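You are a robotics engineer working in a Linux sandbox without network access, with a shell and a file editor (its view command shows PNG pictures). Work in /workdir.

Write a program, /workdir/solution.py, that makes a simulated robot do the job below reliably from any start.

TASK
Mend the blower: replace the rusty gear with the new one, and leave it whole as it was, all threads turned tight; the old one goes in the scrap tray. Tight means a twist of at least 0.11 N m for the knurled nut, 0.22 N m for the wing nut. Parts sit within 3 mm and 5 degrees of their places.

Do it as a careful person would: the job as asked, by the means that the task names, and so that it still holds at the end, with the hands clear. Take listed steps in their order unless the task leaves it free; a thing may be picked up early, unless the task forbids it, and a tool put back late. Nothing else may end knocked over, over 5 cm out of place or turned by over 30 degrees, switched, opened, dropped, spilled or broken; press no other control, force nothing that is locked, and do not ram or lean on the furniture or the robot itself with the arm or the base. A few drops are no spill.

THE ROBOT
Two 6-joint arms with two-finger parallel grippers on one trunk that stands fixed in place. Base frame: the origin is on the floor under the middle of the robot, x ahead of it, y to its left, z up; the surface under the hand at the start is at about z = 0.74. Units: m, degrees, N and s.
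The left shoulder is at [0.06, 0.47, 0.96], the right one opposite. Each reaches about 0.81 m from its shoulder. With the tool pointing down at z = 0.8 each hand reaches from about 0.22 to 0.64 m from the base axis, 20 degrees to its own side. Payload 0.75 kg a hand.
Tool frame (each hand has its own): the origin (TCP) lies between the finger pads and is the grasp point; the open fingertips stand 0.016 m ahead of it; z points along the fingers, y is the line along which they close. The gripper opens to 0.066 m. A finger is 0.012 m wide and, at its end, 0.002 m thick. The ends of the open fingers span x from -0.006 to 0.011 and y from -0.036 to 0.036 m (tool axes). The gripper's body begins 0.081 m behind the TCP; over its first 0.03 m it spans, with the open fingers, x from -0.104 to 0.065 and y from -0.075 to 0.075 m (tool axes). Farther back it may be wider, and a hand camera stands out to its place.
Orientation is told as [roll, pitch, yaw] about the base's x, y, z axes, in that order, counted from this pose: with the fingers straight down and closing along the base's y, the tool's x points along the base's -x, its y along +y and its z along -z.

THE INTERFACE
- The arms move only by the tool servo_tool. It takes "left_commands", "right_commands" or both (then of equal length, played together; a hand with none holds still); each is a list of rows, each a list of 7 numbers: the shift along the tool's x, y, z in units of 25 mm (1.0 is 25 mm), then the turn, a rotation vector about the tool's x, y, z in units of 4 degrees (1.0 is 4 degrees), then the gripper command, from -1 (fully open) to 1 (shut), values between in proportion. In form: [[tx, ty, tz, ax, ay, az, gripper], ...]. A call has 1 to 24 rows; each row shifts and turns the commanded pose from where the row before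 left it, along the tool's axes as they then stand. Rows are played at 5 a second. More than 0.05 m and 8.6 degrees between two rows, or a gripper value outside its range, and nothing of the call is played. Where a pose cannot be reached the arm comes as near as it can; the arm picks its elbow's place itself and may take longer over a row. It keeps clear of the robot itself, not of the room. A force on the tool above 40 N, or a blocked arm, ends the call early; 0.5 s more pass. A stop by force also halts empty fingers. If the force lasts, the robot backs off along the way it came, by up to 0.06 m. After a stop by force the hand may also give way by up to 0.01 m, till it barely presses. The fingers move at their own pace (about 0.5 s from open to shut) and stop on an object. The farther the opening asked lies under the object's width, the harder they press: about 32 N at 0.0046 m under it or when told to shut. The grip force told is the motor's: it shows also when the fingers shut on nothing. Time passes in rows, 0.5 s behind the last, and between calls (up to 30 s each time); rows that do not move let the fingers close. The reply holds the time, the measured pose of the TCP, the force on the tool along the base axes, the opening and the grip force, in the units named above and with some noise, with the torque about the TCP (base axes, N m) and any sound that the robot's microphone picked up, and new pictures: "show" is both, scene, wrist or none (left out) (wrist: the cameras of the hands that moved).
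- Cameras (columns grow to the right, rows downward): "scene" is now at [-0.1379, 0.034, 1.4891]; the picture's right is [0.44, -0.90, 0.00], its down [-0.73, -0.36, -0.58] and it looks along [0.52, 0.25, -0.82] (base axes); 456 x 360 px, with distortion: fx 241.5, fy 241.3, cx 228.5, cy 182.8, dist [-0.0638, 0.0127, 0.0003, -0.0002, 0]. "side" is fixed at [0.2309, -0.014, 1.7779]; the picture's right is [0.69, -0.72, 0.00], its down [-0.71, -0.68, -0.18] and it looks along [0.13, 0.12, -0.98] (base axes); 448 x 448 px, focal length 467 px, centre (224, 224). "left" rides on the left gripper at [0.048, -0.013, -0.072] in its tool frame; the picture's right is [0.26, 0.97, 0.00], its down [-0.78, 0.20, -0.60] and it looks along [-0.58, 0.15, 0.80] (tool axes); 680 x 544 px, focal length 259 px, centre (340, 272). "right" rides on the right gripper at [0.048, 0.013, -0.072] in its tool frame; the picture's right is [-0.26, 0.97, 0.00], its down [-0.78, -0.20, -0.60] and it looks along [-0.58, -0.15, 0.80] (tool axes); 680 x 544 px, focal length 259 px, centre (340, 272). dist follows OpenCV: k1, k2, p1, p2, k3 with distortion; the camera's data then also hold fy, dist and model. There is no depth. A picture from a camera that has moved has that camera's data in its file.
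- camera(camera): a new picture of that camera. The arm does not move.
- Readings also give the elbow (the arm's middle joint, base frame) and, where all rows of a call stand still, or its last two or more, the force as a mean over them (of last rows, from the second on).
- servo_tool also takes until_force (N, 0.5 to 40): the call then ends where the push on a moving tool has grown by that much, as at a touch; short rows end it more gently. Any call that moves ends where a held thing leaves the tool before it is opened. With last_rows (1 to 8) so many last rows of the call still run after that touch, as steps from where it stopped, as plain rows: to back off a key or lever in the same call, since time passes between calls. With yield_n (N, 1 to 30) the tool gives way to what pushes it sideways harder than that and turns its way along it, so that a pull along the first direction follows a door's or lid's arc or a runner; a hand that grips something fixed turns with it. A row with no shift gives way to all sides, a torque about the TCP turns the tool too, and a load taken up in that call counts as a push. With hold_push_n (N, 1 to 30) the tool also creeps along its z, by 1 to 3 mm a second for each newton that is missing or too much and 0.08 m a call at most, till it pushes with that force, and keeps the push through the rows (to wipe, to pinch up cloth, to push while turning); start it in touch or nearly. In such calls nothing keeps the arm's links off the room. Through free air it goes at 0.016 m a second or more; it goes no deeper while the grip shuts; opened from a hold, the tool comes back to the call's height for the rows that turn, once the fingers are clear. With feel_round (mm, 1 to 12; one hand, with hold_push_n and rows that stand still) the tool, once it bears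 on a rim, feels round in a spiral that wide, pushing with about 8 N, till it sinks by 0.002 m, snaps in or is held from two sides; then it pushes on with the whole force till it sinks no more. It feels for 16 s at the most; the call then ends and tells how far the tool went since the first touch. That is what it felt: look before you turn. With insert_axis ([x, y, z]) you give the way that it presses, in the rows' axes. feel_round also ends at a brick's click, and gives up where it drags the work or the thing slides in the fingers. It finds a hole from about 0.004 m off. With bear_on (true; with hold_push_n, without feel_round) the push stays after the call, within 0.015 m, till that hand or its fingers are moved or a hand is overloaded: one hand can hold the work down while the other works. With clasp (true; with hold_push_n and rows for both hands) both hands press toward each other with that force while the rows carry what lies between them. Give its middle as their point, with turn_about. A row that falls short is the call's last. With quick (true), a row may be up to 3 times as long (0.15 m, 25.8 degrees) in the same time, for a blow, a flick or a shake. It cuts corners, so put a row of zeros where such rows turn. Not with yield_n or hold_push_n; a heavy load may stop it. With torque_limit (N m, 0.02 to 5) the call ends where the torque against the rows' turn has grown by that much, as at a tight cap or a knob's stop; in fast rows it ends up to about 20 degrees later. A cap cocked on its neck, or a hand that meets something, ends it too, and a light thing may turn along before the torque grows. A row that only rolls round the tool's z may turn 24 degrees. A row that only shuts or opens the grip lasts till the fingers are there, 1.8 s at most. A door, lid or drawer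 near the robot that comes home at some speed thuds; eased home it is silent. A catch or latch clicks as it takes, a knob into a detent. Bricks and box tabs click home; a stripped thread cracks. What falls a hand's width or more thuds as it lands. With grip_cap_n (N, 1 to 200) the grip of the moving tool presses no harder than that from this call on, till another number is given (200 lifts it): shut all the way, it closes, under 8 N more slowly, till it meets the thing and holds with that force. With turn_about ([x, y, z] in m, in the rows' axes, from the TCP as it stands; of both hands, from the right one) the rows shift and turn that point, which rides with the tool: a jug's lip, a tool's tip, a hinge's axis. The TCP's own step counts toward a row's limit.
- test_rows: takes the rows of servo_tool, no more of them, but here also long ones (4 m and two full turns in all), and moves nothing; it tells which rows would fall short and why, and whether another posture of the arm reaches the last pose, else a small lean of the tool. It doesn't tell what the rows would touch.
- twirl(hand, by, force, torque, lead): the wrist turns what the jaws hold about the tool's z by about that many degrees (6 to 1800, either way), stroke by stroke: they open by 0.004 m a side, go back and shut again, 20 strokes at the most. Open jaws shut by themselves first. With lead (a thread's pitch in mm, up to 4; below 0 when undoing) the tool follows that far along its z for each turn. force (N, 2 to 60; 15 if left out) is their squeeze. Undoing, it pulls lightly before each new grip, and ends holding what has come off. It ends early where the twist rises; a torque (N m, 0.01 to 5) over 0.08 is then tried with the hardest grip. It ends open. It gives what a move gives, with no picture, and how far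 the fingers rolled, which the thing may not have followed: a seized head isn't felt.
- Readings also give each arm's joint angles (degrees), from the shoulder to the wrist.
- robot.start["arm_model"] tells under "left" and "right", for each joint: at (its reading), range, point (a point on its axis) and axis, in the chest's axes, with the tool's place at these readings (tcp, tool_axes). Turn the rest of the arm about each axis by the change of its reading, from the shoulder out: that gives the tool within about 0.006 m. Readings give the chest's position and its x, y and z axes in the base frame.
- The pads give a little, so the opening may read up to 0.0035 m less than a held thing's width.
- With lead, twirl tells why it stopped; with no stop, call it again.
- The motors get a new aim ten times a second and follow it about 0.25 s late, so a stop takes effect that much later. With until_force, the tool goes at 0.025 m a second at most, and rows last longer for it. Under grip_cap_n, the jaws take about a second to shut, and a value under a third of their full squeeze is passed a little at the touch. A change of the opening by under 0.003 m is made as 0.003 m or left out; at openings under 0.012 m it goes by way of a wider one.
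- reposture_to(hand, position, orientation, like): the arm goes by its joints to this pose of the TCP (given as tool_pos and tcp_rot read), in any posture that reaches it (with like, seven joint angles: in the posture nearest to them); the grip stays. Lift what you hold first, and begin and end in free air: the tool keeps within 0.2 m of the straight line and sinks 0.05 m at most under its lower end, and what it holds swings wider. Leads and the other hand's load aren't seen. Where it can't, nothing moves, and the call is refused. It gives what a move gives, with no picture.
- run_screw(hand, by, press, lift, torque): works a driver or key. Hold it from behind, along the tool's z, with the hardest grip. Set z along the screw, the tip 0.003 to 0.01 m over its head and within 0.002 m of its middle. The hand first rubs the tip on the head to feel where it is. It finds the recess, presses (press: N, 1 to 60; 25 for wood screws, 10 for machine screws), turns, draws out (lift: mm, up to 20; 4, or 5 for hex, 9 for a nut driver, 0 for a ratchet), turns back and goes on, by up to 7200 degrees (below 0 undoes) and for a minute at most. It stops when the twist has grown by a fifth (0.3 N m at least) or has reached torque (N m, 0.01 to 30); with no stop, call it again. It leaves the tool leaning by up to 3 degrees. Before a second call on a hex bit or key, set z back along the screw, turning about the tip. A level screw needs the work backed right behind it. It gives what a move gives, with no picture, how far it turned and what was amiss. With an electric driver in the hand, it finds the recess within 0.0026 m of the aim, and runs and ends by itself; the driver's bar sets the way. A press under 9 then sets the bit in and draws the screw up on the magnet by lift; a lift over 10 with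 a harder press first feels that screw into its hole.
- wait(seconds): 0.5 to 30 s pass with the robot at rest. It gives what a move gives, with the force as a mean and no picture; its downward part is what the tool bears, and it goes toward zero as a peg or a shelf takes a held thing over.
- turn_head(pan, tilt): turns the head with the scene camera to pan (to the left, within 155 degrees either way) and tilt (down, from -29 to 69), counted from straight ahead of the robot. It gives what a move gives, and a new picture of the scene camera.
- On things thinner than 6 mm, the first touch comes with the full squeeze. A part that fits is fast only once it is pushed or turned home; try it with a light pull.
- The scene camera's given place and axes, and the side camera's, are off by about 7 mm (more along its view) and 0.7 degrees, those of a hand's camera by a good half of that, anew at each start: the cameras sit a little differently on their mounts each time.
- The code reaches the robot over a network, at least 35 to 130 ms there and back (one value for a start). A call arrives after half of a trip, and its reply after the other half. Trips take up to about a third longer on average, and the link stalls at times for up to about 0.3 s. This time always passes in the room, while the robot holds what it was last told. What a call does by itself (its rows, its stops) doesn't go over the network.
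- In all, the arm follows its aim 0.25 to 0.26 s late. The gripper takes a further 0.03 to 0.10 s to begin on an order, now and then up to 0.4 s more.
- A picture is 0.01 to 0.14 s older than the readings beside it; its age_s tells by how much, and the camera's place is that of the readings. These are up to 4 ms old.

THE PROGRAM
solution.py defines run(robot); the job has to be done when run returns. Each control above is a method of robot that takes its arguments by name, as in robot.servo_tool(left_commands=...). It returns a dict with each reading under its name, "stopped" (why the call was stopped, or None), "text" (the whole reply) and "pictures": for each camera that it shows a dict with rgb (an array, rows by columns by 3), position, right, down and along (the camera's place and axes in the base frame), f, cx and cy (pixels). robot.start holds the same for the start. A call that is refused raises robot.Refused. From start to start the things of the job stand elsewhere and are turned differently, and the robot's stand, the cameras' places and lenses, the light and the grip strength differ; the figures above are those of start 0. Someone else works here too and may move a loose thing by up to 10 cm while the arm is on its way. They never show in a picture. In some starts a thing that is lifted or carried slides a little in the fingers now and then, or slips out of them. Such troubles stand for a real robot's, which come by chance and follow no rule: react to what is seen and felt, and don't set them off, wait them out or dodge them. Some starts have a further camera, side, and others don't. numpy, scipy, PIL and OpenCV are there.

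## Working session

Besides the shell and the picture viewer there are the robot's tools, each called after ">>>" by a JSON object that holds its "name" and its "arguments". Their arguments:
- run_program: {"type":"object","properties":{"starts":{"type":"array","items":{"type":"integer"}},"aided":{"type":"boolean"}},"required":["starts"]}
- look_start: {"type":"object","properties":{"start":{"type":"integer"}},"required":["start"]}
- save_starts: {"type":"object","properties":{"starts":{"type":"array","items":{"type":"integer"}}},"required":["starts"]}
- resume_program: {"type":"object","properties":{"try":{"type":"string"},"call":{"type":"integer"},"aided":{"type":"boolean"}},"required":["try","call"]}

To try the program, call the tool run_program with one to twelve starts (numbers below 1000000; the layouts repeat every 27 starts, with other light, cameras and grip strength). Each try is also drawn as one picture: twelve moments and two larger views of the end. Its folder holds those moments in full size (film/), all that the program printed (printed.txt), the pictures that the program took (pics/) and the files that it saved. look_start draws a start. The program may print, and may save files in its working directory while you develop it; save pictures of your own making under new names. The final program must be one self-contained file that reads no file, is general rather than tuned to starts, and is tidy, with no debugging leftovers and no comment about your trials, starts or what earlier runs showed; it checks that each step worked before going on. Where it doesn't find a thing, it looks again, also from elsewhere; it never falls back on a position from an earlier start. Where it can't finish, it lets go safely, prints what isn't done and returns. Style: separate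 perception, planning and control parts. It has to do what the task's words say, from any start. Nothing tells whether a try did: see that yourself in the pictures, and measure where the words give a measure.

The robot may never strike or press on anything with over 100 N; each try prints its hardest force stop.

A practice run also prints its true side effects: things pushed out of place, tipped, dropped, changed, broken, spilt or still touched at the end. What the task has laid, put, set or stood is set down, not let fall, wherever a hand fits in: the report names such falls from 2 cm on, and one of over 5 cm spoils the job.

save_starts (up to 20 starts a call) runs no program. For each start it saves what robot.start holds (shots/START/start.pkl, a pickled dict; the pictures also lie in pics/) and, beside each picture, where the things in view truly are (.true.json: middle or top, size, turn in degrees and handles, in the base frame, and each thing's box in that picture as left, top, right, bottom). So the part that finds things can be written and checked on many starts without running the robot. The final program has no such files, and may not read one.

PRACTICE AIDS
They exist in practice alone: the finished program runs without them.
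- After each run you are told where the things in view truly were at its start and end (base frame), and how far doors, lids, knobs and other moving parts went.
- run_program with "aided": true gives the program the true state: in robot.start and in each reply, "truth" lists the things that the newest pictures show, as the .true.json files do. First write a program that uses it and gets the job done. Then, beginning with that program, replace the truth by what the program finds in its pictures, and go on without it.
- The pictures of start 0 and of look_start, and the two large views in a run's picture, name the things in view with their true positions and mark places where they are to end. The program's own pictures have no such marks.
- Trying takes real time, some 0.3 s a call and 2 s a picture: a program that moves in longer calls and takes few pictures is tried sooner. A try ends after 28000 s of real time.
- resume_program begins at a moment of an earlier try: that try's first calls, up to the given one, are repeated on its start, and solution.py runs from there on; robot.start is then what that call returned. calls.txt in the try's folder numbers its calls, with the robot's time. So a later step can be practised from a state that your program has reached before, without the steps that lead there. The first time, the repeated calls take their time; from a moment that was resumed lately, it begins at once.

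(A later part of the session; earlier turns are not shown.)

```bash
cd /workdir && wc -l src/* && cat src/55_skills*
```

```text
   112 src/00_head.py
   131 src/10_shape.py
   137 src/15_parts.py
   262 src/20_percept.py
   159 src/30_kin.py
   342 src/35_world.py
   228 src/40_plan.py
   218 src/50_control.py
   502 src/55_skills.py
   165 src/57_nuts.py
   115 src/60_job.py
  2371 total


class Fitter:
    """Finds, picks, sets down and mounts parts, with one arm at a time."""

    def __init__(self, robot):
        self.robot, self.parts, self.table = robot, job_parts(), TableMap()
        self.arms = [Arm(robot, side) for side in ('left', 'right')]
        self.arm, self.housing, self.fallen, self.pinches_tried = None, None, None, []

    @property
    def held(self):
        return self.arm.load

    def frame(self, part):
        return part.frame(self.arm.calibration)

    def obstacles(self, but=None, whole=False):
        return obstacle_points(self.arm.calibration, self.parts.values(), self.table, but, whole)

    def look(self):
        picture = Picture(self.robot.camera(camera=self.arm.side)['pictures'][self.arm.side])
        return View(self.arm, picture, list(self.parts.values()))

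    def watch(self):
        """A view of the blower, from which the hand's place beside it has been learnt."""
        for _ in range(2):
            if (view := self.look()).sight_housing():
                self.housing = self.arm.calibration.housing
                return view
        raise Trouble('the blower is not where it was')

    def survey(self):
        """Clears the head camera's view and looks with it for the blower, the new gear and the tray."""
        for arm in self.arms:
            arm.reposture(arm.home)
        blower = [(HOUSING, np.eye(4))] + [(part.shape, part.place) for part in self.parts.values() if part.mounted]
        for pan, tilt in ((5, 55), (35, 55), (-30, 55), (5, 40)):
            picture = Picture(self.robot.turn_head(pan=pan, tilt=tilt)['pictures']['scene'])
            if self.housing is None:
                self.housing = spot(picture, blower, 360, 8)
            missing = [part for part in self.parts.values() if part.place is None]
            for part in missing if self.housing is not None else []:
                part.place = spot(picture, [(part.shape, np.eye(4))], part.period, 6,
                                  [(shape, self.housing @ place) for shape, place in blower])
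            if self.housing is not None and all(part.place is not None for part in missing):
                break
        if self.housing is None:
            raise Trouble('the blower was not found')

    def use(self, arm):
        """Lets this arm take over; the other one goes home."""
        if arm is not self.arm:
            if self.arm:
                self.go_home()
            self.arm = arm
        if arm.calibration is None:
            self.calibrate()

    def go_home(self):
        if self.arm.calibration:
            self.carry(self.arm.home)
        self.arm.reposture(self.arm.home)

    def calibrate(self):
        """Learns the working arm's errors from its fingers and the blower, and maps its side of the table."""
        arm = self.arm
        arm.grip(FULL_OPENING)
        picture = Picture(self.robot.camera(camera=arm.side)['pictures'][arm.side])
        arm.calibration = Calibration(arm.chain, inverse(arm.told) @ picture.told, self.housing)
        views = [View(arm, picture, list(self.parts.values()))]
        fingers_seen, sightings = views[0].sight_fingers(), 0
        for height, swivel in ((300, 0), (250, 55), (230, -45), (215, 10), (280, -80), (260, 90), (240, -15)):
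            arm.travel(vantage(arm.chain, arm.calibration.housing[:3, 3], height if sightings else 300, swivel))
            views.append(self.look())
            fingers_seen = fingers_seen or views[-1].sight_fingers()
            sightings += views[-1].sight_housing()
            if sightings == 4:
                break
        if sightings < 3 or not fingers_seen:
            arm.calibration = None
            raise Trouble(f'the {arm.side} hand camera could not make out the blower and the fingers')
        self.housing = arm.calibration.housing
        for view in views:
            self.table.update(view)

    def cruise(self):
        """The height at which the hand and its load clear everything on the table."""
        corners = apply(self.held.place, self.held.shape.corners) if self.held else np.zeros((1, 3))
        hang = (np.linalg.norm(corners, axis=1) if self.held and self.held.tipped else corners[:, 2]).max()
        return TABLE_TOP + (HANDLE_TOP if self.parts['crank'].mounted else POST_TOP) + 25 + max(hang, FINGERTIP)

    def go_up(self):
        """Rises into free air."""
        arm = self.arm
        if arm.tool[2, 3] < self.cruise() - 8:
            arm.rise(self.cruise() - arm.tool[2, 3], 20)
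        if not arm.aim_known:
            arm.reposture(arm.told)

    def carry(self, target):
        """Goes up, across and down to the target."""
        arm, cruise = self.arm, self.cruise()
        if norm(arm.miss(target)[:2]) > 30 or norm(arm.miss(target)[3:]) > 20:
            self.go_up()
            if target[2, 3] < cruise - 4:
                arm.travel(raised(target, cruise - target[2, 3]))
        arm.travel(target, 20)
        self.check_hold()

    def check_hold(self):
        """Notices that the held part has left the fingers, or that they have come to hold it by a thinner place."""
        arm, part = self.arm, self.held
        if not part or arm.opening > max(part.width - 5, 2):
            return
        arm.grip(0)
        x, y, z = apply(inverse(arm.calibration.housing) @ arm.tool, (0, 0, FINGERTIP))
        if arm.opening > 2 and (math.hypot(x, y) > 130 or z > POST_TOP + 5):
            part.width, part.tipped = arm.opening, True
            raise Trouble(f'the {part.name} has slid in the fingers')
        frame, self.fallen = self.frame(part), part
        self.release(upright(*frame[:2, 3], TABLE_TOP, yaw_of(frame)))
        raise Trouble(f'the {part.name} slipped out of the fingers')

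    def hover(self, point, heights, swivels):
        """A view of a point from the best of these heights over the table and swivels."""
        arm, obstacles = self.arm, self.obstacles()

        def worth(tool):
            return merit(arm, tool, FULL_OPENING, obstacles) + 30 * shows_well(tool, point) - tool[2, 3] / 12

        self.carry(max((vantage(arm.chain, point, height, swivel) for height in heights for swivel in swivels), key=worth))
        return self.look()

    def look_closely(self, part, reach):
        """Hovers over a loose part's place; true if it is seen there. A tipped one is looked at from two sides."""
        if not part.tipped:
            heights = (130, 170, 215) if part.grip else (190, 215)
            return self.hover(part.place[:3, 3], heights, range(-150, 151, 30)).sight_loose(part, reach)
        point = apply(part.place, part.middle)
        point[2] = ground(point, self.housing)
        views = [self.hover(point, (135, 175, 215), swivels) for swivels in ((-50, -80, -110), (50, 80, 110))]
        return Recogniser(views, part).recognise(point)

    def find(self, part):
        """Looks for a loose part where it was last seen, from higher up, and then all over this arm's side."""
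        chain, last, misses = self.arm.chain, part.place, []

        def allowed(points):
            fresh = np.all([np.linalg.norm(points[:, :2] - miss, axis=1) > 25 for miss in misses], axis=0)
            by_blower = np.linalg.norm(points[:, :2] - self.housing[:2, 3], axis=1) < 150
            return fresh & (by_blower | self.table.surrounds(points, part.radius + 35))

        self.arm.grip(0 if self.held else FULL_OPENING)
        if last is not None and not part.tipped and self.look_closely(part, 24):
            return True
        near = [vantage(chain, last[:3, 3], 240, swivel) for swivel in (-70, 70, 0)] if last is not None else []
        for index, tool in enumerate(near + lookouts(chain)):
            self.carry(tool)
            self.table.update(view := self.look())
            centre, reach = (last[:3, 3], 130 + 80 * part.tipped) if index < len(near) else (apply(tool, (-40, 0, 0)), 280)
            for _ in range(2):
                if not view.search(part, centre, reach, allowed):
                    break
                misses.append(apply(part.place, part.middle)[:2])
                if self.look_closely(part, 30):
                    return True
            part.place = last
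        return False

    def locate(self, part, arm):
        """Finds a loose part, and ends with an arm that reaches it: the given one, if that does."""
        def order():
            point = (self.housing if part.place is None else part.place)[:3, 3]
            return sorted(self.arms, key=lambda other: max(other.chain.distance(point), FAR_REACH) - (other is arm))

        for seeker in order():
            self.use(seeker)
            if self.find(part):
                break
        else:
            part.tipped = bool(part.holds)
            raise Trouble(f'the {part.name} was not found')
        if order()[0] is not self.arm:
            self.use(order()[0])
            if not self.find(part):
                raise Trouble(f'the {part.name} was not found again')

    def sight(self, part):
        """Looks at a part that is about to be gripped, or has just been let go."""
        if part.tipped:
            found = self.look().sight(part, 2, 2.5, (5, 5, 5))
        elif not part.mounted:
            found = self.look().sight_loose(part, 8)
        elif part is self.parts['crank']:
            height = part.place[2, 3] if part.place[2, 3] > HUB_TOP + 5 else HUB_TOP + 0.5
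            view, part.place = self.watch(), upright(POST_X, 0, height, yaw_of(part.place))
            found = any(view.sight(part, (0.8, 0.8, 1.5), 3, turns=list(product([0], tilts, range(-swing, swing + 1, 3))))
                        for tilts, swing in (((0, 3, 6), 12), ([0], 180)))
        else:
            found = self.watch().sight(part, (0.5, 0.5, 2), 2) or part is self.parts['rusty']
        if not found:
            raise Trouble(f'the {part.name} is not where it was')

    def close_in(self, part, target, gap, height):
        """Brings the open fingers down round a part from that height, looking at it on the way; target gives their pose."""
        arm = self.arm
        arm.grip(gap)
        self.carry(raised(target(), height))
        self.sight(part)
        arm.lower(raised(target(), 4))
        self.sight(part)
        arm.lower(target())
        arm.settle(target(), 0.8, 1.3)
        if norm(arm.miss(target())[:3]) > 3:
            raise Trouble(f'the hand did not get down to the {part.name}')

    def grasp(self, part):
        """Takes an upright part by its usual grip."""
        heading = choose_grip(self.arm, part, self.obstacles(part))
        self.close_in(part, lambda: self.arm.chain.reachable(grip_pose(part, self.frame(part), heading)), part.grip.gap, 35)
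        self.close_on(part)
        self.take(part)

    def pinch(self, part, pinch):
        """Takes a part in a planned way other than by its usual grip."""
        part.tipped = True
        self.pinches_tried.append(pinch.tool)
        planned = apply(part.place, pinch.point)
        height = apply(part.place, part.shape.corners)[:, 2].max() - planned[2] + 25
        self.close_in(part, lambda: pose(apply(part.place, pinch.point) - planned) @ pinch.tool, pinch.gap, height)
        self.arm.grip(0)
        if self.arm.opening < 2:
            raise Trouble(f'the fingers missed the {part.name}')
        self.take(part, pinch.point)

    def close_on(self, part):
        self.arm.grip(0)
        if abs(self.arm.opening - part.grip.width) > 2.5:
            part.tipped = not part.mounted
            raise Trouble(f'the fingers did not close on the {part.name} as they should')

    def take(self, part, point=None):
        """Notes that the fingers hold a part, with this point of it (else that of its usual grip) midway between them."""
        place = inverse(self.arm.tool) @ self.frame(part)
        place[1, 3] -= apply(place, (0, 0, part.grip.z - 12) if point is None else point)[1]
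        part.place, part.width, part.holder, part.mounted, self.arm.load = place, self.arm.opening, self.arm, False, part

    def release(self, place, mounted=False):
        self.held.place, self.held.mounted, self.held.holder, self.arm.load = place, mounted, None, None

    def release_on_pins(self):
        """Notes that the held part stays on its pins, at the height and turn that it has now."""
        place = inverse(self.arm.calibration.housing) @ self.frame(self.held)
        self.release(upright(*self.held.seat[:2, 3], place[2, 3], yaw_of(place)), True)

    def sight_held(self, view):
        self.check_hold()
        if not view.sight_held(self.held) and not self.look().sight_held(self.held):
            raise Trouble(f'the {self.held.name} cannot be made out in the fingers')

    def stand_up(self, part, arm):
        """Finds a loose part. While it is tipped or hemmed in, it is moved and set down as upright as the hand can lean."""
        for _ in range(5):
            self.locate(part, arm)
            awkward = part.tipped or hemmed_in(self.arm, part, self.obstacles(part))
            pinch = awkward and choose_pinch(self.arm, part, self.obstacles(part), self.pinches_tried)
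            if not pinch:
                if part.tipped:
                    raise Trouble(f'the {part.name} lies where the fingers cannot take it')
                return
            self.pinch(part, pinch)
            self.arm.rise(15, 5)
            self.park(arm)
        raise Trouble(f'the {part.name} cannot be stood up')

    def fetch(self, part, arm, slant=4.0):
        """Gets a loose part into this arm's fingers, with no more slant, if need be by setting it down nearer first."""
        for _ in range(3):
            self.stand_up(part, arm)
            self.grasp(part)
            self.arm.rise(15, 5)
            self.sight_held(self.look())
            if self.arm is arm and tilt_of(TOOL_DOWN @ part.place[:3, :3]) < slant:
                return
            self.park(arm)
        raise Trouble(f'the {part.name} does not sit straight in the fingers')

    def pull_off(self):
        """Lifts the held part off its pins. False if it sticks."""
        arm, part = self.arm, self.held
        free = TABLE_TOP + part.gates[0] + 6
        if not arm.lift(5, 16):
            return False
        arm.rise(max(free + 10 - self.frame(part)[2, 3], 0), 5)
        self.check_hold()
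        return arm.lift(free - self.frame(part)[2, 3], 16)

    def take_off(self, part):
        self.grasp(part)
        if not self.pull_off():
            raise Trouble(f'the {part.name} does not come off')

    def let_go(self, on_pins=False):
        """Opens the fingers round the held part where it stands, and lifts them clear."""
        arm, part = self.arm, self.held
        arm.ease()
        if on_pins:
            self.release_on_pins()
        else:
            self.release(upright(*self.frame(part)[:3, 3], yaw_of(self.frame(part))))
        arm.grip(FULL_OPENING if part.tipped else part.grip.gap)
        arm.rise(35)

    def set_down(self, frame):
        """Stands the held part at a pose, feeling for the ground."""
        arm, part = self.arm, self.held
        margin = 35 if part.tipped else 20
        self.carry(raised(frame @ inverse(part.place), margin))
        self.look().sight_held(part)
        self.check_hold()
        lowest, floor = (apply(at, part.shape.corners)[:, 2].min() for at in (self.frame(part), frame))
        target = raised(arm.tool, floor - lowest)
        if arm.lower(target, margin - 6) or arm.miss(target)[2] < -12 and not part.tipped:
            part.tipped = True
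            raise Trouble(f'the {part.name} did not come to stand')
        self.check_hold()
        part.tipped |= tilt_of(self.frame(part)) > 12
        self.let_go()
        if not part.tipped:
            self.look().sight_loose(part)

    def park(self, taker=None):
        """Puts the held part on a bare spot of the table, from where the taker (an arm) can pick it up."""
        arm, part = self.arm, self.held
        self.go_up()
        self.check_hold()
        if not self.look().sight_held(part) or tilt_of(TOOL_DOWN @ part.place[:3, :3]) > 30:
            part.tipped = True
        for _ in range(4):
            frame = choose_parking(arm, taker or arm, part, self.table, self.obstacles(whole=True))
            if frame is None:
                break
            above = frame @ inverse(part.place)
            self.carry(raised(above, self.cruise() - above[2, 3]))
            self.table.update(self.look())
            room = self.table.room(self.obstacles())
            if spare_room(self.table, room, part, apply(frame, [part.middle]), np.array([yaw_of(frame)]))[0] > 5:
                return self.set_down(frame)
        raise Trouble(f'there is no room on the table for the {part.name}')

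    def over_seat(self, goal, height):
        """The tool's pose with the held part over its goal (in the housing's frame), at a height above the table."""
        return self.arm.calibration.housing @ raised(goal, height - goal[2, 3]) @ inverse(self.held.place)

    def straighten(self, goal, height):
        """Leans the tool so that a part that has swung in the fingers stands upright again."""
        if tilt_of(TOOL_DOWN @ self.held.place[:3, :3]) > (5 if self.held.tight else 9):
            raise Trouble(f'the {self.held.name} has swung round in the fingers')
        if tilt_of(self.frame(self.held)) > 2.5:
            self.arm.travel(self.over_seat(goal, height), 5)

    def line_up(self, goal, height):
        """Brings the held part over its pins, checked by a picture taken there."""
        self.straighten(goal, max(self.height(self.held), height + 3))
        self.arm.lower(self.over_seat(goal, height))
        for _ in range(3):
            self.sight_held(self.watch())
            miss = self.arm.miss(self.over_seat(goal, height))
            if norm(miss[:2]) < 0.5 and abs(miss[5]) * self.held.radius < 35:
                break
            self.arm.settle(self.over_seat(goal, height), 0.35, 4)

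    def come_over(self, goal):
        """Carries the held part to above its pins, upright."""
        for height in (22, 10):
            self.carry(self.over_seat(goal, self.held.gates[0] + height))
            self.sight_held(self.watch())

    def height(self, part, x=0.0):
        """How high above the table a part's foot is, at a place along it."""
        return apply(self.frame(part), (x, 0, 0))[2] - self.arm.calibration.housing[2, 3]

    def past(self, gate):
        """Whether the held part has gone well over the pins that end at this height."""
        pins = [POST_X] if gate > STUD_TOP else STUD_XS
        holes = np.subtract(pins, BRIDGE_X) if self.held is self.parts['bridge'] else [0]
        return max(self.height(self.held, x) for x in holes) < gate - 2.5

    def pass_gate(self, goal, gate):
        """Lowers the held part past the top of a pin. Where it bears on that, it is lifted and tried again beside
        it; a part that goes on a single pin feels round first."""
        arm, part = self.arm, self.held
        for offset in SEARCH_OFFSETS:
            aside = pose((*offset, 0)) @ goal
            self.line_up(aside, gate + 3.5)
            passed = arm.lower(self.over_seat(aside, gate - 5), 0, 4, 2)
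            if not passed and part is not self.parts['bridge']:
                arm.feel_round()
            self.sight_held(self.watch())
            if self.past(gate):
                return self.straighten(goal, self.height(part))
            arm.lift(gate + 5 - self.height(part), 16)
        raise Trouble(f'the {part.name} does not go onto its pins')

    def put_on(self, part, fitting_turn=0.0):
        """Lowers the held part over its pins onto its seat. It goes on turned by the fitting turn, and is turned back."""
        arm, housing, seat = self.arm, self.arm.calibration.housing, part.seat[2, 3]
        final = inverse(housing) @ choose_yaw(arm, part, housing @ part.seat, self.obstacles())
        goal = final @ upright(0, 0, 0, fitting_turn)
        self.come_over(goal)
        for gate in part.gates[len(part.gates) > 1:]:
            self.pass_gate(goal, gate)
        if self.height(part) > seat + 16:
            arm.travel(self.over_seat(goal, seat + 12), 5)
        arm.lower(self.over_seat(goal, seat), 5)
        if abs(fitting_turn) > 1:
            arm.spin(arm.swivel - fitting_turn, 4)
        self.sight_held(self.watch())
        if self.height(part) > seat + 2.5:
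            raise Trouble(f'the {part.name} does not go down onto its seat')
        self.let_go(True)
        self.sight(part)

    def square_turn(self, arm):
        """Looks closely at the mounted wheel, and gives the angle at which its square stands."""
        self.use(arm)
        wheel = self.parts['wheel']
        point = apply(self.frame(wheel), (0, 0, wheel.grip.z + 45))
        arm.grip(FULL_OPENING)
        self.carry(tool_at(point, arm.chain.bearing(point) + np.clip(arm.swivel, -150, 150)))
        self.sight(wheel)
        return wrap(yaw_of(wheel.place), 90)

    def crank_turn(self):
        """Looks closely at the mounted crank, and gives the angle by which it is turned against its seat."""
        crank = self.parts['crank']
        self.arm.grip(FULL_OPENING)
        self.carry(grip_pose(crank, raised(self.frame(crank), 50), choose_grip(self.arm, crank, self.obstacles(crank))))
        self.sight(crank)
        return wrap(yaw_of(crank.place) - yaw_of(crank.seat))

    def turn_crank(self, angle):
        """Leads the mounted crank round by its handle."""
        arm, crank = self.arm, self.parts['crank']

        def handle():
            point = apply(self.frame(crank), (CRANK_LENGTH, 0, HANDLE_TOP - HUB_TOP))
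            return arm.chain.reachable(tool_at(point, arm.chain.bearing(point)))

        self.go_up()
        self.carry(raised(handle(), 30))
        arm.lower(handle())
        arm.settle(handle(), 0.8, 2)
        arm.grip(0)
        if abs(arm.opening - 22) > 3:
            raise Trouble('the fingers did not close on the crank handle')
        count = math.ceil(abs(angle) / 6)
        for _ in range(count):
            crank.place = crank.place @ upright(0, 0, 0, angle / count)
            arm.settle(handle(), 1.0, 2)
        arm.ease()
        arm.grip(FULL_OPENING)
        self.go_up()

    def recover(self):
        """Leaves the hand empty and in free air, and finds a part that has fallen."""
        arm = self.arm
        if arm is None or arm.calibration is None:
            return
        try:
            self.check_hold()
        except Trouble as trouble:
            print(f'Trouble: {trouble}.')
        if part := self.held:
            place = inverse(arm.calibration.housing) @ self.frame(part)
            on_pins = norm((place - part.seat)[:2, 3]) < 8 and place[2, 3] < part.gates[0] + 2
            if on_pins and (part.tight and self.past(part.gates[0]) or not self.pull_off()):
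                self.let_go(True)
            else:
                self.park()
        arm.grip(max(arm.gap, arm.opening + 12 * (arm.gap == 0)))
        self.go_up()
        if self.fallen:
            self.find_fallen(self.fallen)
            self.fallen = None

    def find_fallen(self, part):
        """Looks for a part that has slipped out of the fingers, first on its pins; anywhere else it is stood up."""
        last, seat = part.place, apply(self.arm.calibration.housing, part.seat[:3, 3])
        if norm(last[:2, 3] - seat[:2]) < 30:
            self.arm.grip(FULL_OPENING)
            self.carry(tool_at((*seat[:2], self.cruise()), self.arm.chain.bearing(seat)))
            view, yaw = self.watch(), yaw_of(last) - yaw_of(self.arm.calibration.housing)
            part.place = upright(*part.seat[:2, 3], part.seat[2, 3] + 7 * bool(part.tight), yaw)
            part.mounted, part.tipped = True, False
            turns = [(0, 0, angle) for angle in range(-90, 90, 5)] if part.period >= 180 else [(0, 0, 0)]
            if view.sight(part, (0.5, 0.5, 2), 3, (0, 0, 6), turns):
                return
            part.place, part.mounted = last, False
        part.tipped = True
        self.stand_up(part, self.arm)
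```

```bash
cd /workdir && cat src/57_nuts* src/60_job*
```

```text
class NutFitter(Fitter):
    """Also runs nuts off and on. A wing nut is turned by its ears, and pinched only where it is nearly loose."""

    EAR_SLACK = {1: 36.0, -1: 50.0}

    def sight_nut(self, nut):
        """Learns how far up its stud a nut is, and where its ears stand."""
        view, expected = self.watch(), nut.place
        turns = [(0, 0, angle) for angle in range(-90, 90, 6)] if nut.period else [(0, 0, 0)]
        if not view.sight(nut, (0.5, 0.5, 1.0), (0.5, 0.5, 5), (0, 0, 6), turns):
            raise Trouble(f'the {nut.name} is not on its thread')
        seen = nut.place
        height = seen[2, 3] + np.clip((expected[2, 3] - seen[2, 3]) / 2, -0.7, 0.7)
        nut.place = upright(*nut.seat[:2, 3], height, yaw_of(seen))
        nut.unwound += wrap(yaw_of(seen) - yaw_of(expected), 180) if nut.period else 0.0

    def come_to_nut(self, nut):
        self.arm.grip(nut.grip.gap)
        point = apply(self.frame(nut), (0, 0, 50))
        if norm((self.arm.tool[:3, 3] - point)[:2]) > 5:
            self.carry(tool_at(point, self.arm.chain.bearing(point)))
            self.sight_nut(nut)

    def approach_nut(self, nut, sense, pinch):
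        """Brings the open fingers round a nut, with the wrist rolled back for a stroke in this sense."""
        arm, start = self.arm, -sense * SWIVEL_LIMIT

        def target(height):
            return arm.chain.reachable(tool_at(apply(self.frame(nut), (0, 0, height)), heading_of(arm.tool)))

        def astride():
            return start + sense * (sense * (arm.swivel + yaw_of(self.frame(nut)) - heading_of(arm.tool) - start) % 180)

        arm.grip(nut.grip.gap if pinch else 26)
        if nut.period:
            arm.travel(target(48), 12)
            for _ in range(3):
                arm.spin(astride())
                self.sight_nut(nut)
                if abs(wrap(astride() - arm.swivel, 180)) < (6 if pinch else 15):
                    break
        else:
            if tilt_of(inverse(arm.tool) @ target(nut.grip.z)) > 3.5:
                arm.travel(target(nut.grip.z + 15), 5)
            arm.spin(start)
            self.sight_nut(nut)
        if pinch:
            arm.lower(target(nut.grip.z))
            arm.settle(target(nut.grip.z), 0.8, 1.3)
        else:
            arm.travel(target(28), 8)
            arm.settle(target(26), 1.5, 3)
        if norm(arm.miss(target(nut.grip.z if pinch else 26))[:3]) > (3 if pinch else 5):
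            raise Trouble(f'the hand did not get down to the {nut.name}')

    def turn_nut(self, nut, swivel, slack=0.0, **options):
        """Rolls the wrist to this swivel; the nut follows after the slack. False if the wrist was stopped."""
        before = self.arm.swivel
        done = self.arm.spin(swivel, **options)
        angle = math.copysign(max(abs(self.arm.swivel - before) - slack, 0), swivel - before)
        nut.place, nut.unwound = nut.place @ upright(0, 0, angle / 360 * THREAD_PITCH, angle), nut.unwound + angle
        return done

    def stroke(self, nut, sense, pinch, **options):
        """Turns a nut as far as the wrist rolls, counter-clockwise for sense 1. False if the wrist was stopped."""
        self.approach_nut(nut, sense, pinch)
        if pinch:
            self.close_on(nut)
        self.arm.ease()
        ahead = sense * wrap(yaw_of(self.frame(nut)) - heading_of(self.arm.tool), 180)
        return self.turn_nut(nut, sense * SWIVEL_LIMIT, 0 if pinch else self.EAR_SLACK[sense] + ahead, **options)

    def leave_ears(self, sense):
        self.arm.spin(self.arm.swivel - 20 * sense)

    def lift_nut(self, nut):
        """Whether the pinched nut comes away with a light pull and without sliding; if not, it is left on its stud."""
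        arm, place, tool = self.arm, nut.place, self.arm.tool
        self.take(nut)
        if arm.lift(10, 4, 1.5) and arm.opening > nut.width - 1.2:
            return True
        self.check_hold()
        arm.lower(tool)
        arm.ease()
        self.release(place, True)
        return False

    def unscrew(self, nut):
        """Ends with the nut in the fingers. One that jams or sinks back at the thread's end is first run on a little."""
        jammed = nut.unwound > THREAD_LENGTH
        self.come_to_nut(nut)
        for _ in range(30):
            pinch = not nut.period or nut.unwound > THREAD_LENGTH - 500
            if jammed:
                nut.unwound = min(nut.unwound, THREAD_LENGTH)
                self.stroke(nut, -1, pinch, torque_limit=nut.tight)
            jammed = not self.stroke(nut, 1, pinch, **{'torque_limit': 0.25} if nut.unwound > THREAD_LENGTH - 360 else {})
            if not pinch:
                self.leave_ears(1)
            elif nut.unwound > THREAD_LENGTH + 30 and not jammed:
                if self.lift_nut(nut):
                    return
                jammed = True
        raise Trouble(f'the {nut.name} does not come off')

    def free_if_loose(self, nut):
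        """Takes off a nut that has dropped over its stud without catching the thread."""
        self.come_to_nut(nut)
        if nut.place[2, 3] - nut.seat[2, 3] < 2:
            self.approach_nut(nut, 1, True)
            self.close_on(nut)
            if self.lift_nut(nut):
                self.park()

    def start_nut(self, nut):
        """Sets the held nut on its stud and turns it until it is seen to have gone down the thread."""
        arm, housing = self.arm, self.arm.calibration.housing
        heading = arm.heading_for(apply(housing @ nut.seat, (0, 0, 30)), SWIVEL_LIMIT - 2)
        goal = nut.seat @ upright(0, 0, 0, heading - heading_of(arm.tool) + yaw_of(self.frame(nut)) - yaw_of(housing))
        for offset in SEARCH_OFFSETS[:5]:
            self.come_over(goal)
            self.line_up(goal, nut.gates[0] + 3)
            arm.lower(pose((*offset, 0)) @ self.over_seat(goal, nut.seat[2, 3] + 7), 4, 4, 1.5)
            arm.ease(4)
            turned = arm.spin(-SWIVEL_LIMIT, torque_limit=nut.tight)
            arm.ease()
            self.sight_held(self.watch())
            if turned and self.height(nut) < nut.gates[0] - 2:
                return self.release_on_pins()
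            arm.spin(SWIVEL_LIMIT - 2)
        raise Trouble(f'the {nut.name} does not catch its thread')

    def tighten(self, nut):
        """Turns on in small steps until the wrist bears twice the twist that counts as tight, beyond its friction."""
        arm = self.arm
        while arm.swivel > -SWIVEL_LIMIT:
            self.turn_nut(nut, -arm.chain.roll_sign * arm.aim[5] - 2)
            if arm.torque[2] > 2 * nut.tight + 0.08:
                return True
            if arm.stop:
                break
        return False

    def screw_down(self, nut):
        """Runs a started nut down its thread and tightens it."""
        arm, pinch, idle = self.arm, not nut.period, 0
        self.come_to_nut(nut)
        for _ in range(24):
            left = nut.place[2, 3] - nut.seat[2, 3]
            if (idle := idle + (left < 0.3)) > 6:
                break
            ran_freely = self.stroke(nut, -1, pinch, rate=8 if left < 2.2 else 24, torque_limit=nut.tight)
            tight = not ran_freely and self.tighten(nut)
            if not pinch:
                self.leave_ears(-1)
            if tight:
                arm.grip(nut.grip.gap)
                arm.rise(30)
                self.sight_nut(nut)
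                if nut.place[2, 3] - nut.seat[2, 3] > 2:
                    raise Trouble(f'the {nut.name} has seized above its seat')
                return
        raise Trouble(f'the {nut.name} does not get tight')


# ======================================================================================
# The job
# ======================================================================================

class Job:
    """The steps in their order. Each one starts from whatever state an earlier attempt has left."""

    ATTEMPTS = 8

    def __init__(self, robot):
        self.robot, self.fitter = robot, NutFitter(robot)
        self.parts = parts = self.fitter.parts
        stack = [parts[key] for key in ('knurl', 'crank', 'inner', 'outer', 'bridge', 'wheel')]
        self.steps = [('find the blower', self.fitter.survey)]
        self.steps += [(f'take off the {part.name}', partial(self.strip, part)) for part in stack + [parts['rusty']]]
        self.steps += [(f'put on the {part.name}', partial(self.fasten if part.tight else self.build, part))
                       for part in [parts['new']] + stack[::-1]]
        self.steps += [('check the crank', self.check_crank), ('put the rusty gear in the scrap tray', self.scrap),
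                       ('clear the hands', self.fitter.go_home)]

    def arm_for(self, part):
        return choose_arm(self.fitter.arms, self.fitter.housing, part)

    def strip(self, part):
        fitter, tray = self.fitter, self.parts['tray']
        if not part.mounted:
            return
        fitter.use(self.arm_for(part))
        if part.tight:
            fitter.unscrew(part)
        else:
            fitter.take_off(part)
        fitter.park(self.arm_for(tray) if part is self.parts['rusty'] else None)

    def seated(self, part):
        """Whether a part was last seen well within the distance and the angle allowed from its seat."""
        miss, droop = difference(part.place, part.seat), 0.25 * tilt_of(part.place)
        miss[2] = max(abs(miss[2]) - droop, 0)
        return part.mounted and norm(miss[:3]) < 2.6 and (part.period < 360 or abs(miss[5]) < 3.5)

    def build(self, part):
        fitter, arm = self.fitter, self.arm_for(part)
        if part.mounted and not self.seated(part):
            fitter.use(arm)
            fitter.take_off(part)
            fitter.park()
        if not part.mounted:
            fitting_turn = fitter.square_turn(arm) if part is self.parts['crank'] else 0.0
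            fitter.fetch(part, arm)
            fitter.put_on(part, fitting_turn)
        if not self.seated(part):
            raise Trouble(f'the {part.name} is not on its seat')

    def fasten(self, nut):
        fitter, arm = self.fitter, self.arm_for(nut)
        if nut.mounted:
            fitter.use(arm)
            fitter.free_if_loose(nut)
        if not nut.mounted:
            fitter.fetch(nut, arm)
            fitter.start_nut(nut)
        fitter.screw_down(nut)

    def check_crank(self):
        """Sees to it that the crank points the way it did."""
        fitter, crank = self.fitter, self.parts['crank']
        fitter.use(self.arm_for(crank))
        for _ in range(3):
            if abs(angle := fitter.crank_turn()) < 3:
                return
            fitter.turn_crank(-angle)
        raise Trouble('the crank does not point the way it did')

    def scrap(self):
        fitter, gear, tray = self.fitter, self.parts['rusty'], self.parts['tray']
        fitter.locate(tray, self.arm_for(tray))
        if not lies_in_tray(gear, tray):
            fitter.fetch(gear, fitter.arm, 24)
            if not fitter.find(tray):
                raise Trouble('the scrap tray is gone')
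            fitter.set_down(choose_yaw(fitter.arm, gear, raised(tray.place, TRAY_FLOOR), fitter.obstacles()))
        if not (fitter.look_closely(tray, 14) and lies_in_tray(gear, tray) and fitter.look().sight_loose(gear)):
            raise Trouble('the rusty gear is not in the scrap tray')

    def attempt(self, step):
        """Tries a step until it works. False if it does not."""
        for attempt in range(self.ATTEMPTS):
            try:
                if attempt:
                    self.fitter.recover()
                step()
                return True
            except (Trouble, self.robot.Refused, ValueError) as trouble:
                print(f'Trouble: {trouble}.')
        return False

    def give_up(self):
        """Sets down what the hand holds and withdraws it."""
        self.fitter.fallen = None
        if self.fitter.arm:
            self.attempt(self.fitter.recover)
            self.attempt(self.fitter.go_home)

    def run(self):
        while self.steps and self.attempt(self.steps[0][1]):
            print(f'Done: {self.steps.pop(0)[0]}.')
        if self.steps:
            self.give_up()
            print('Not done: ' + '; '.join(name for name, _ in self.steps) + '.')


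def run(robot):
    Job(robot).run()
```

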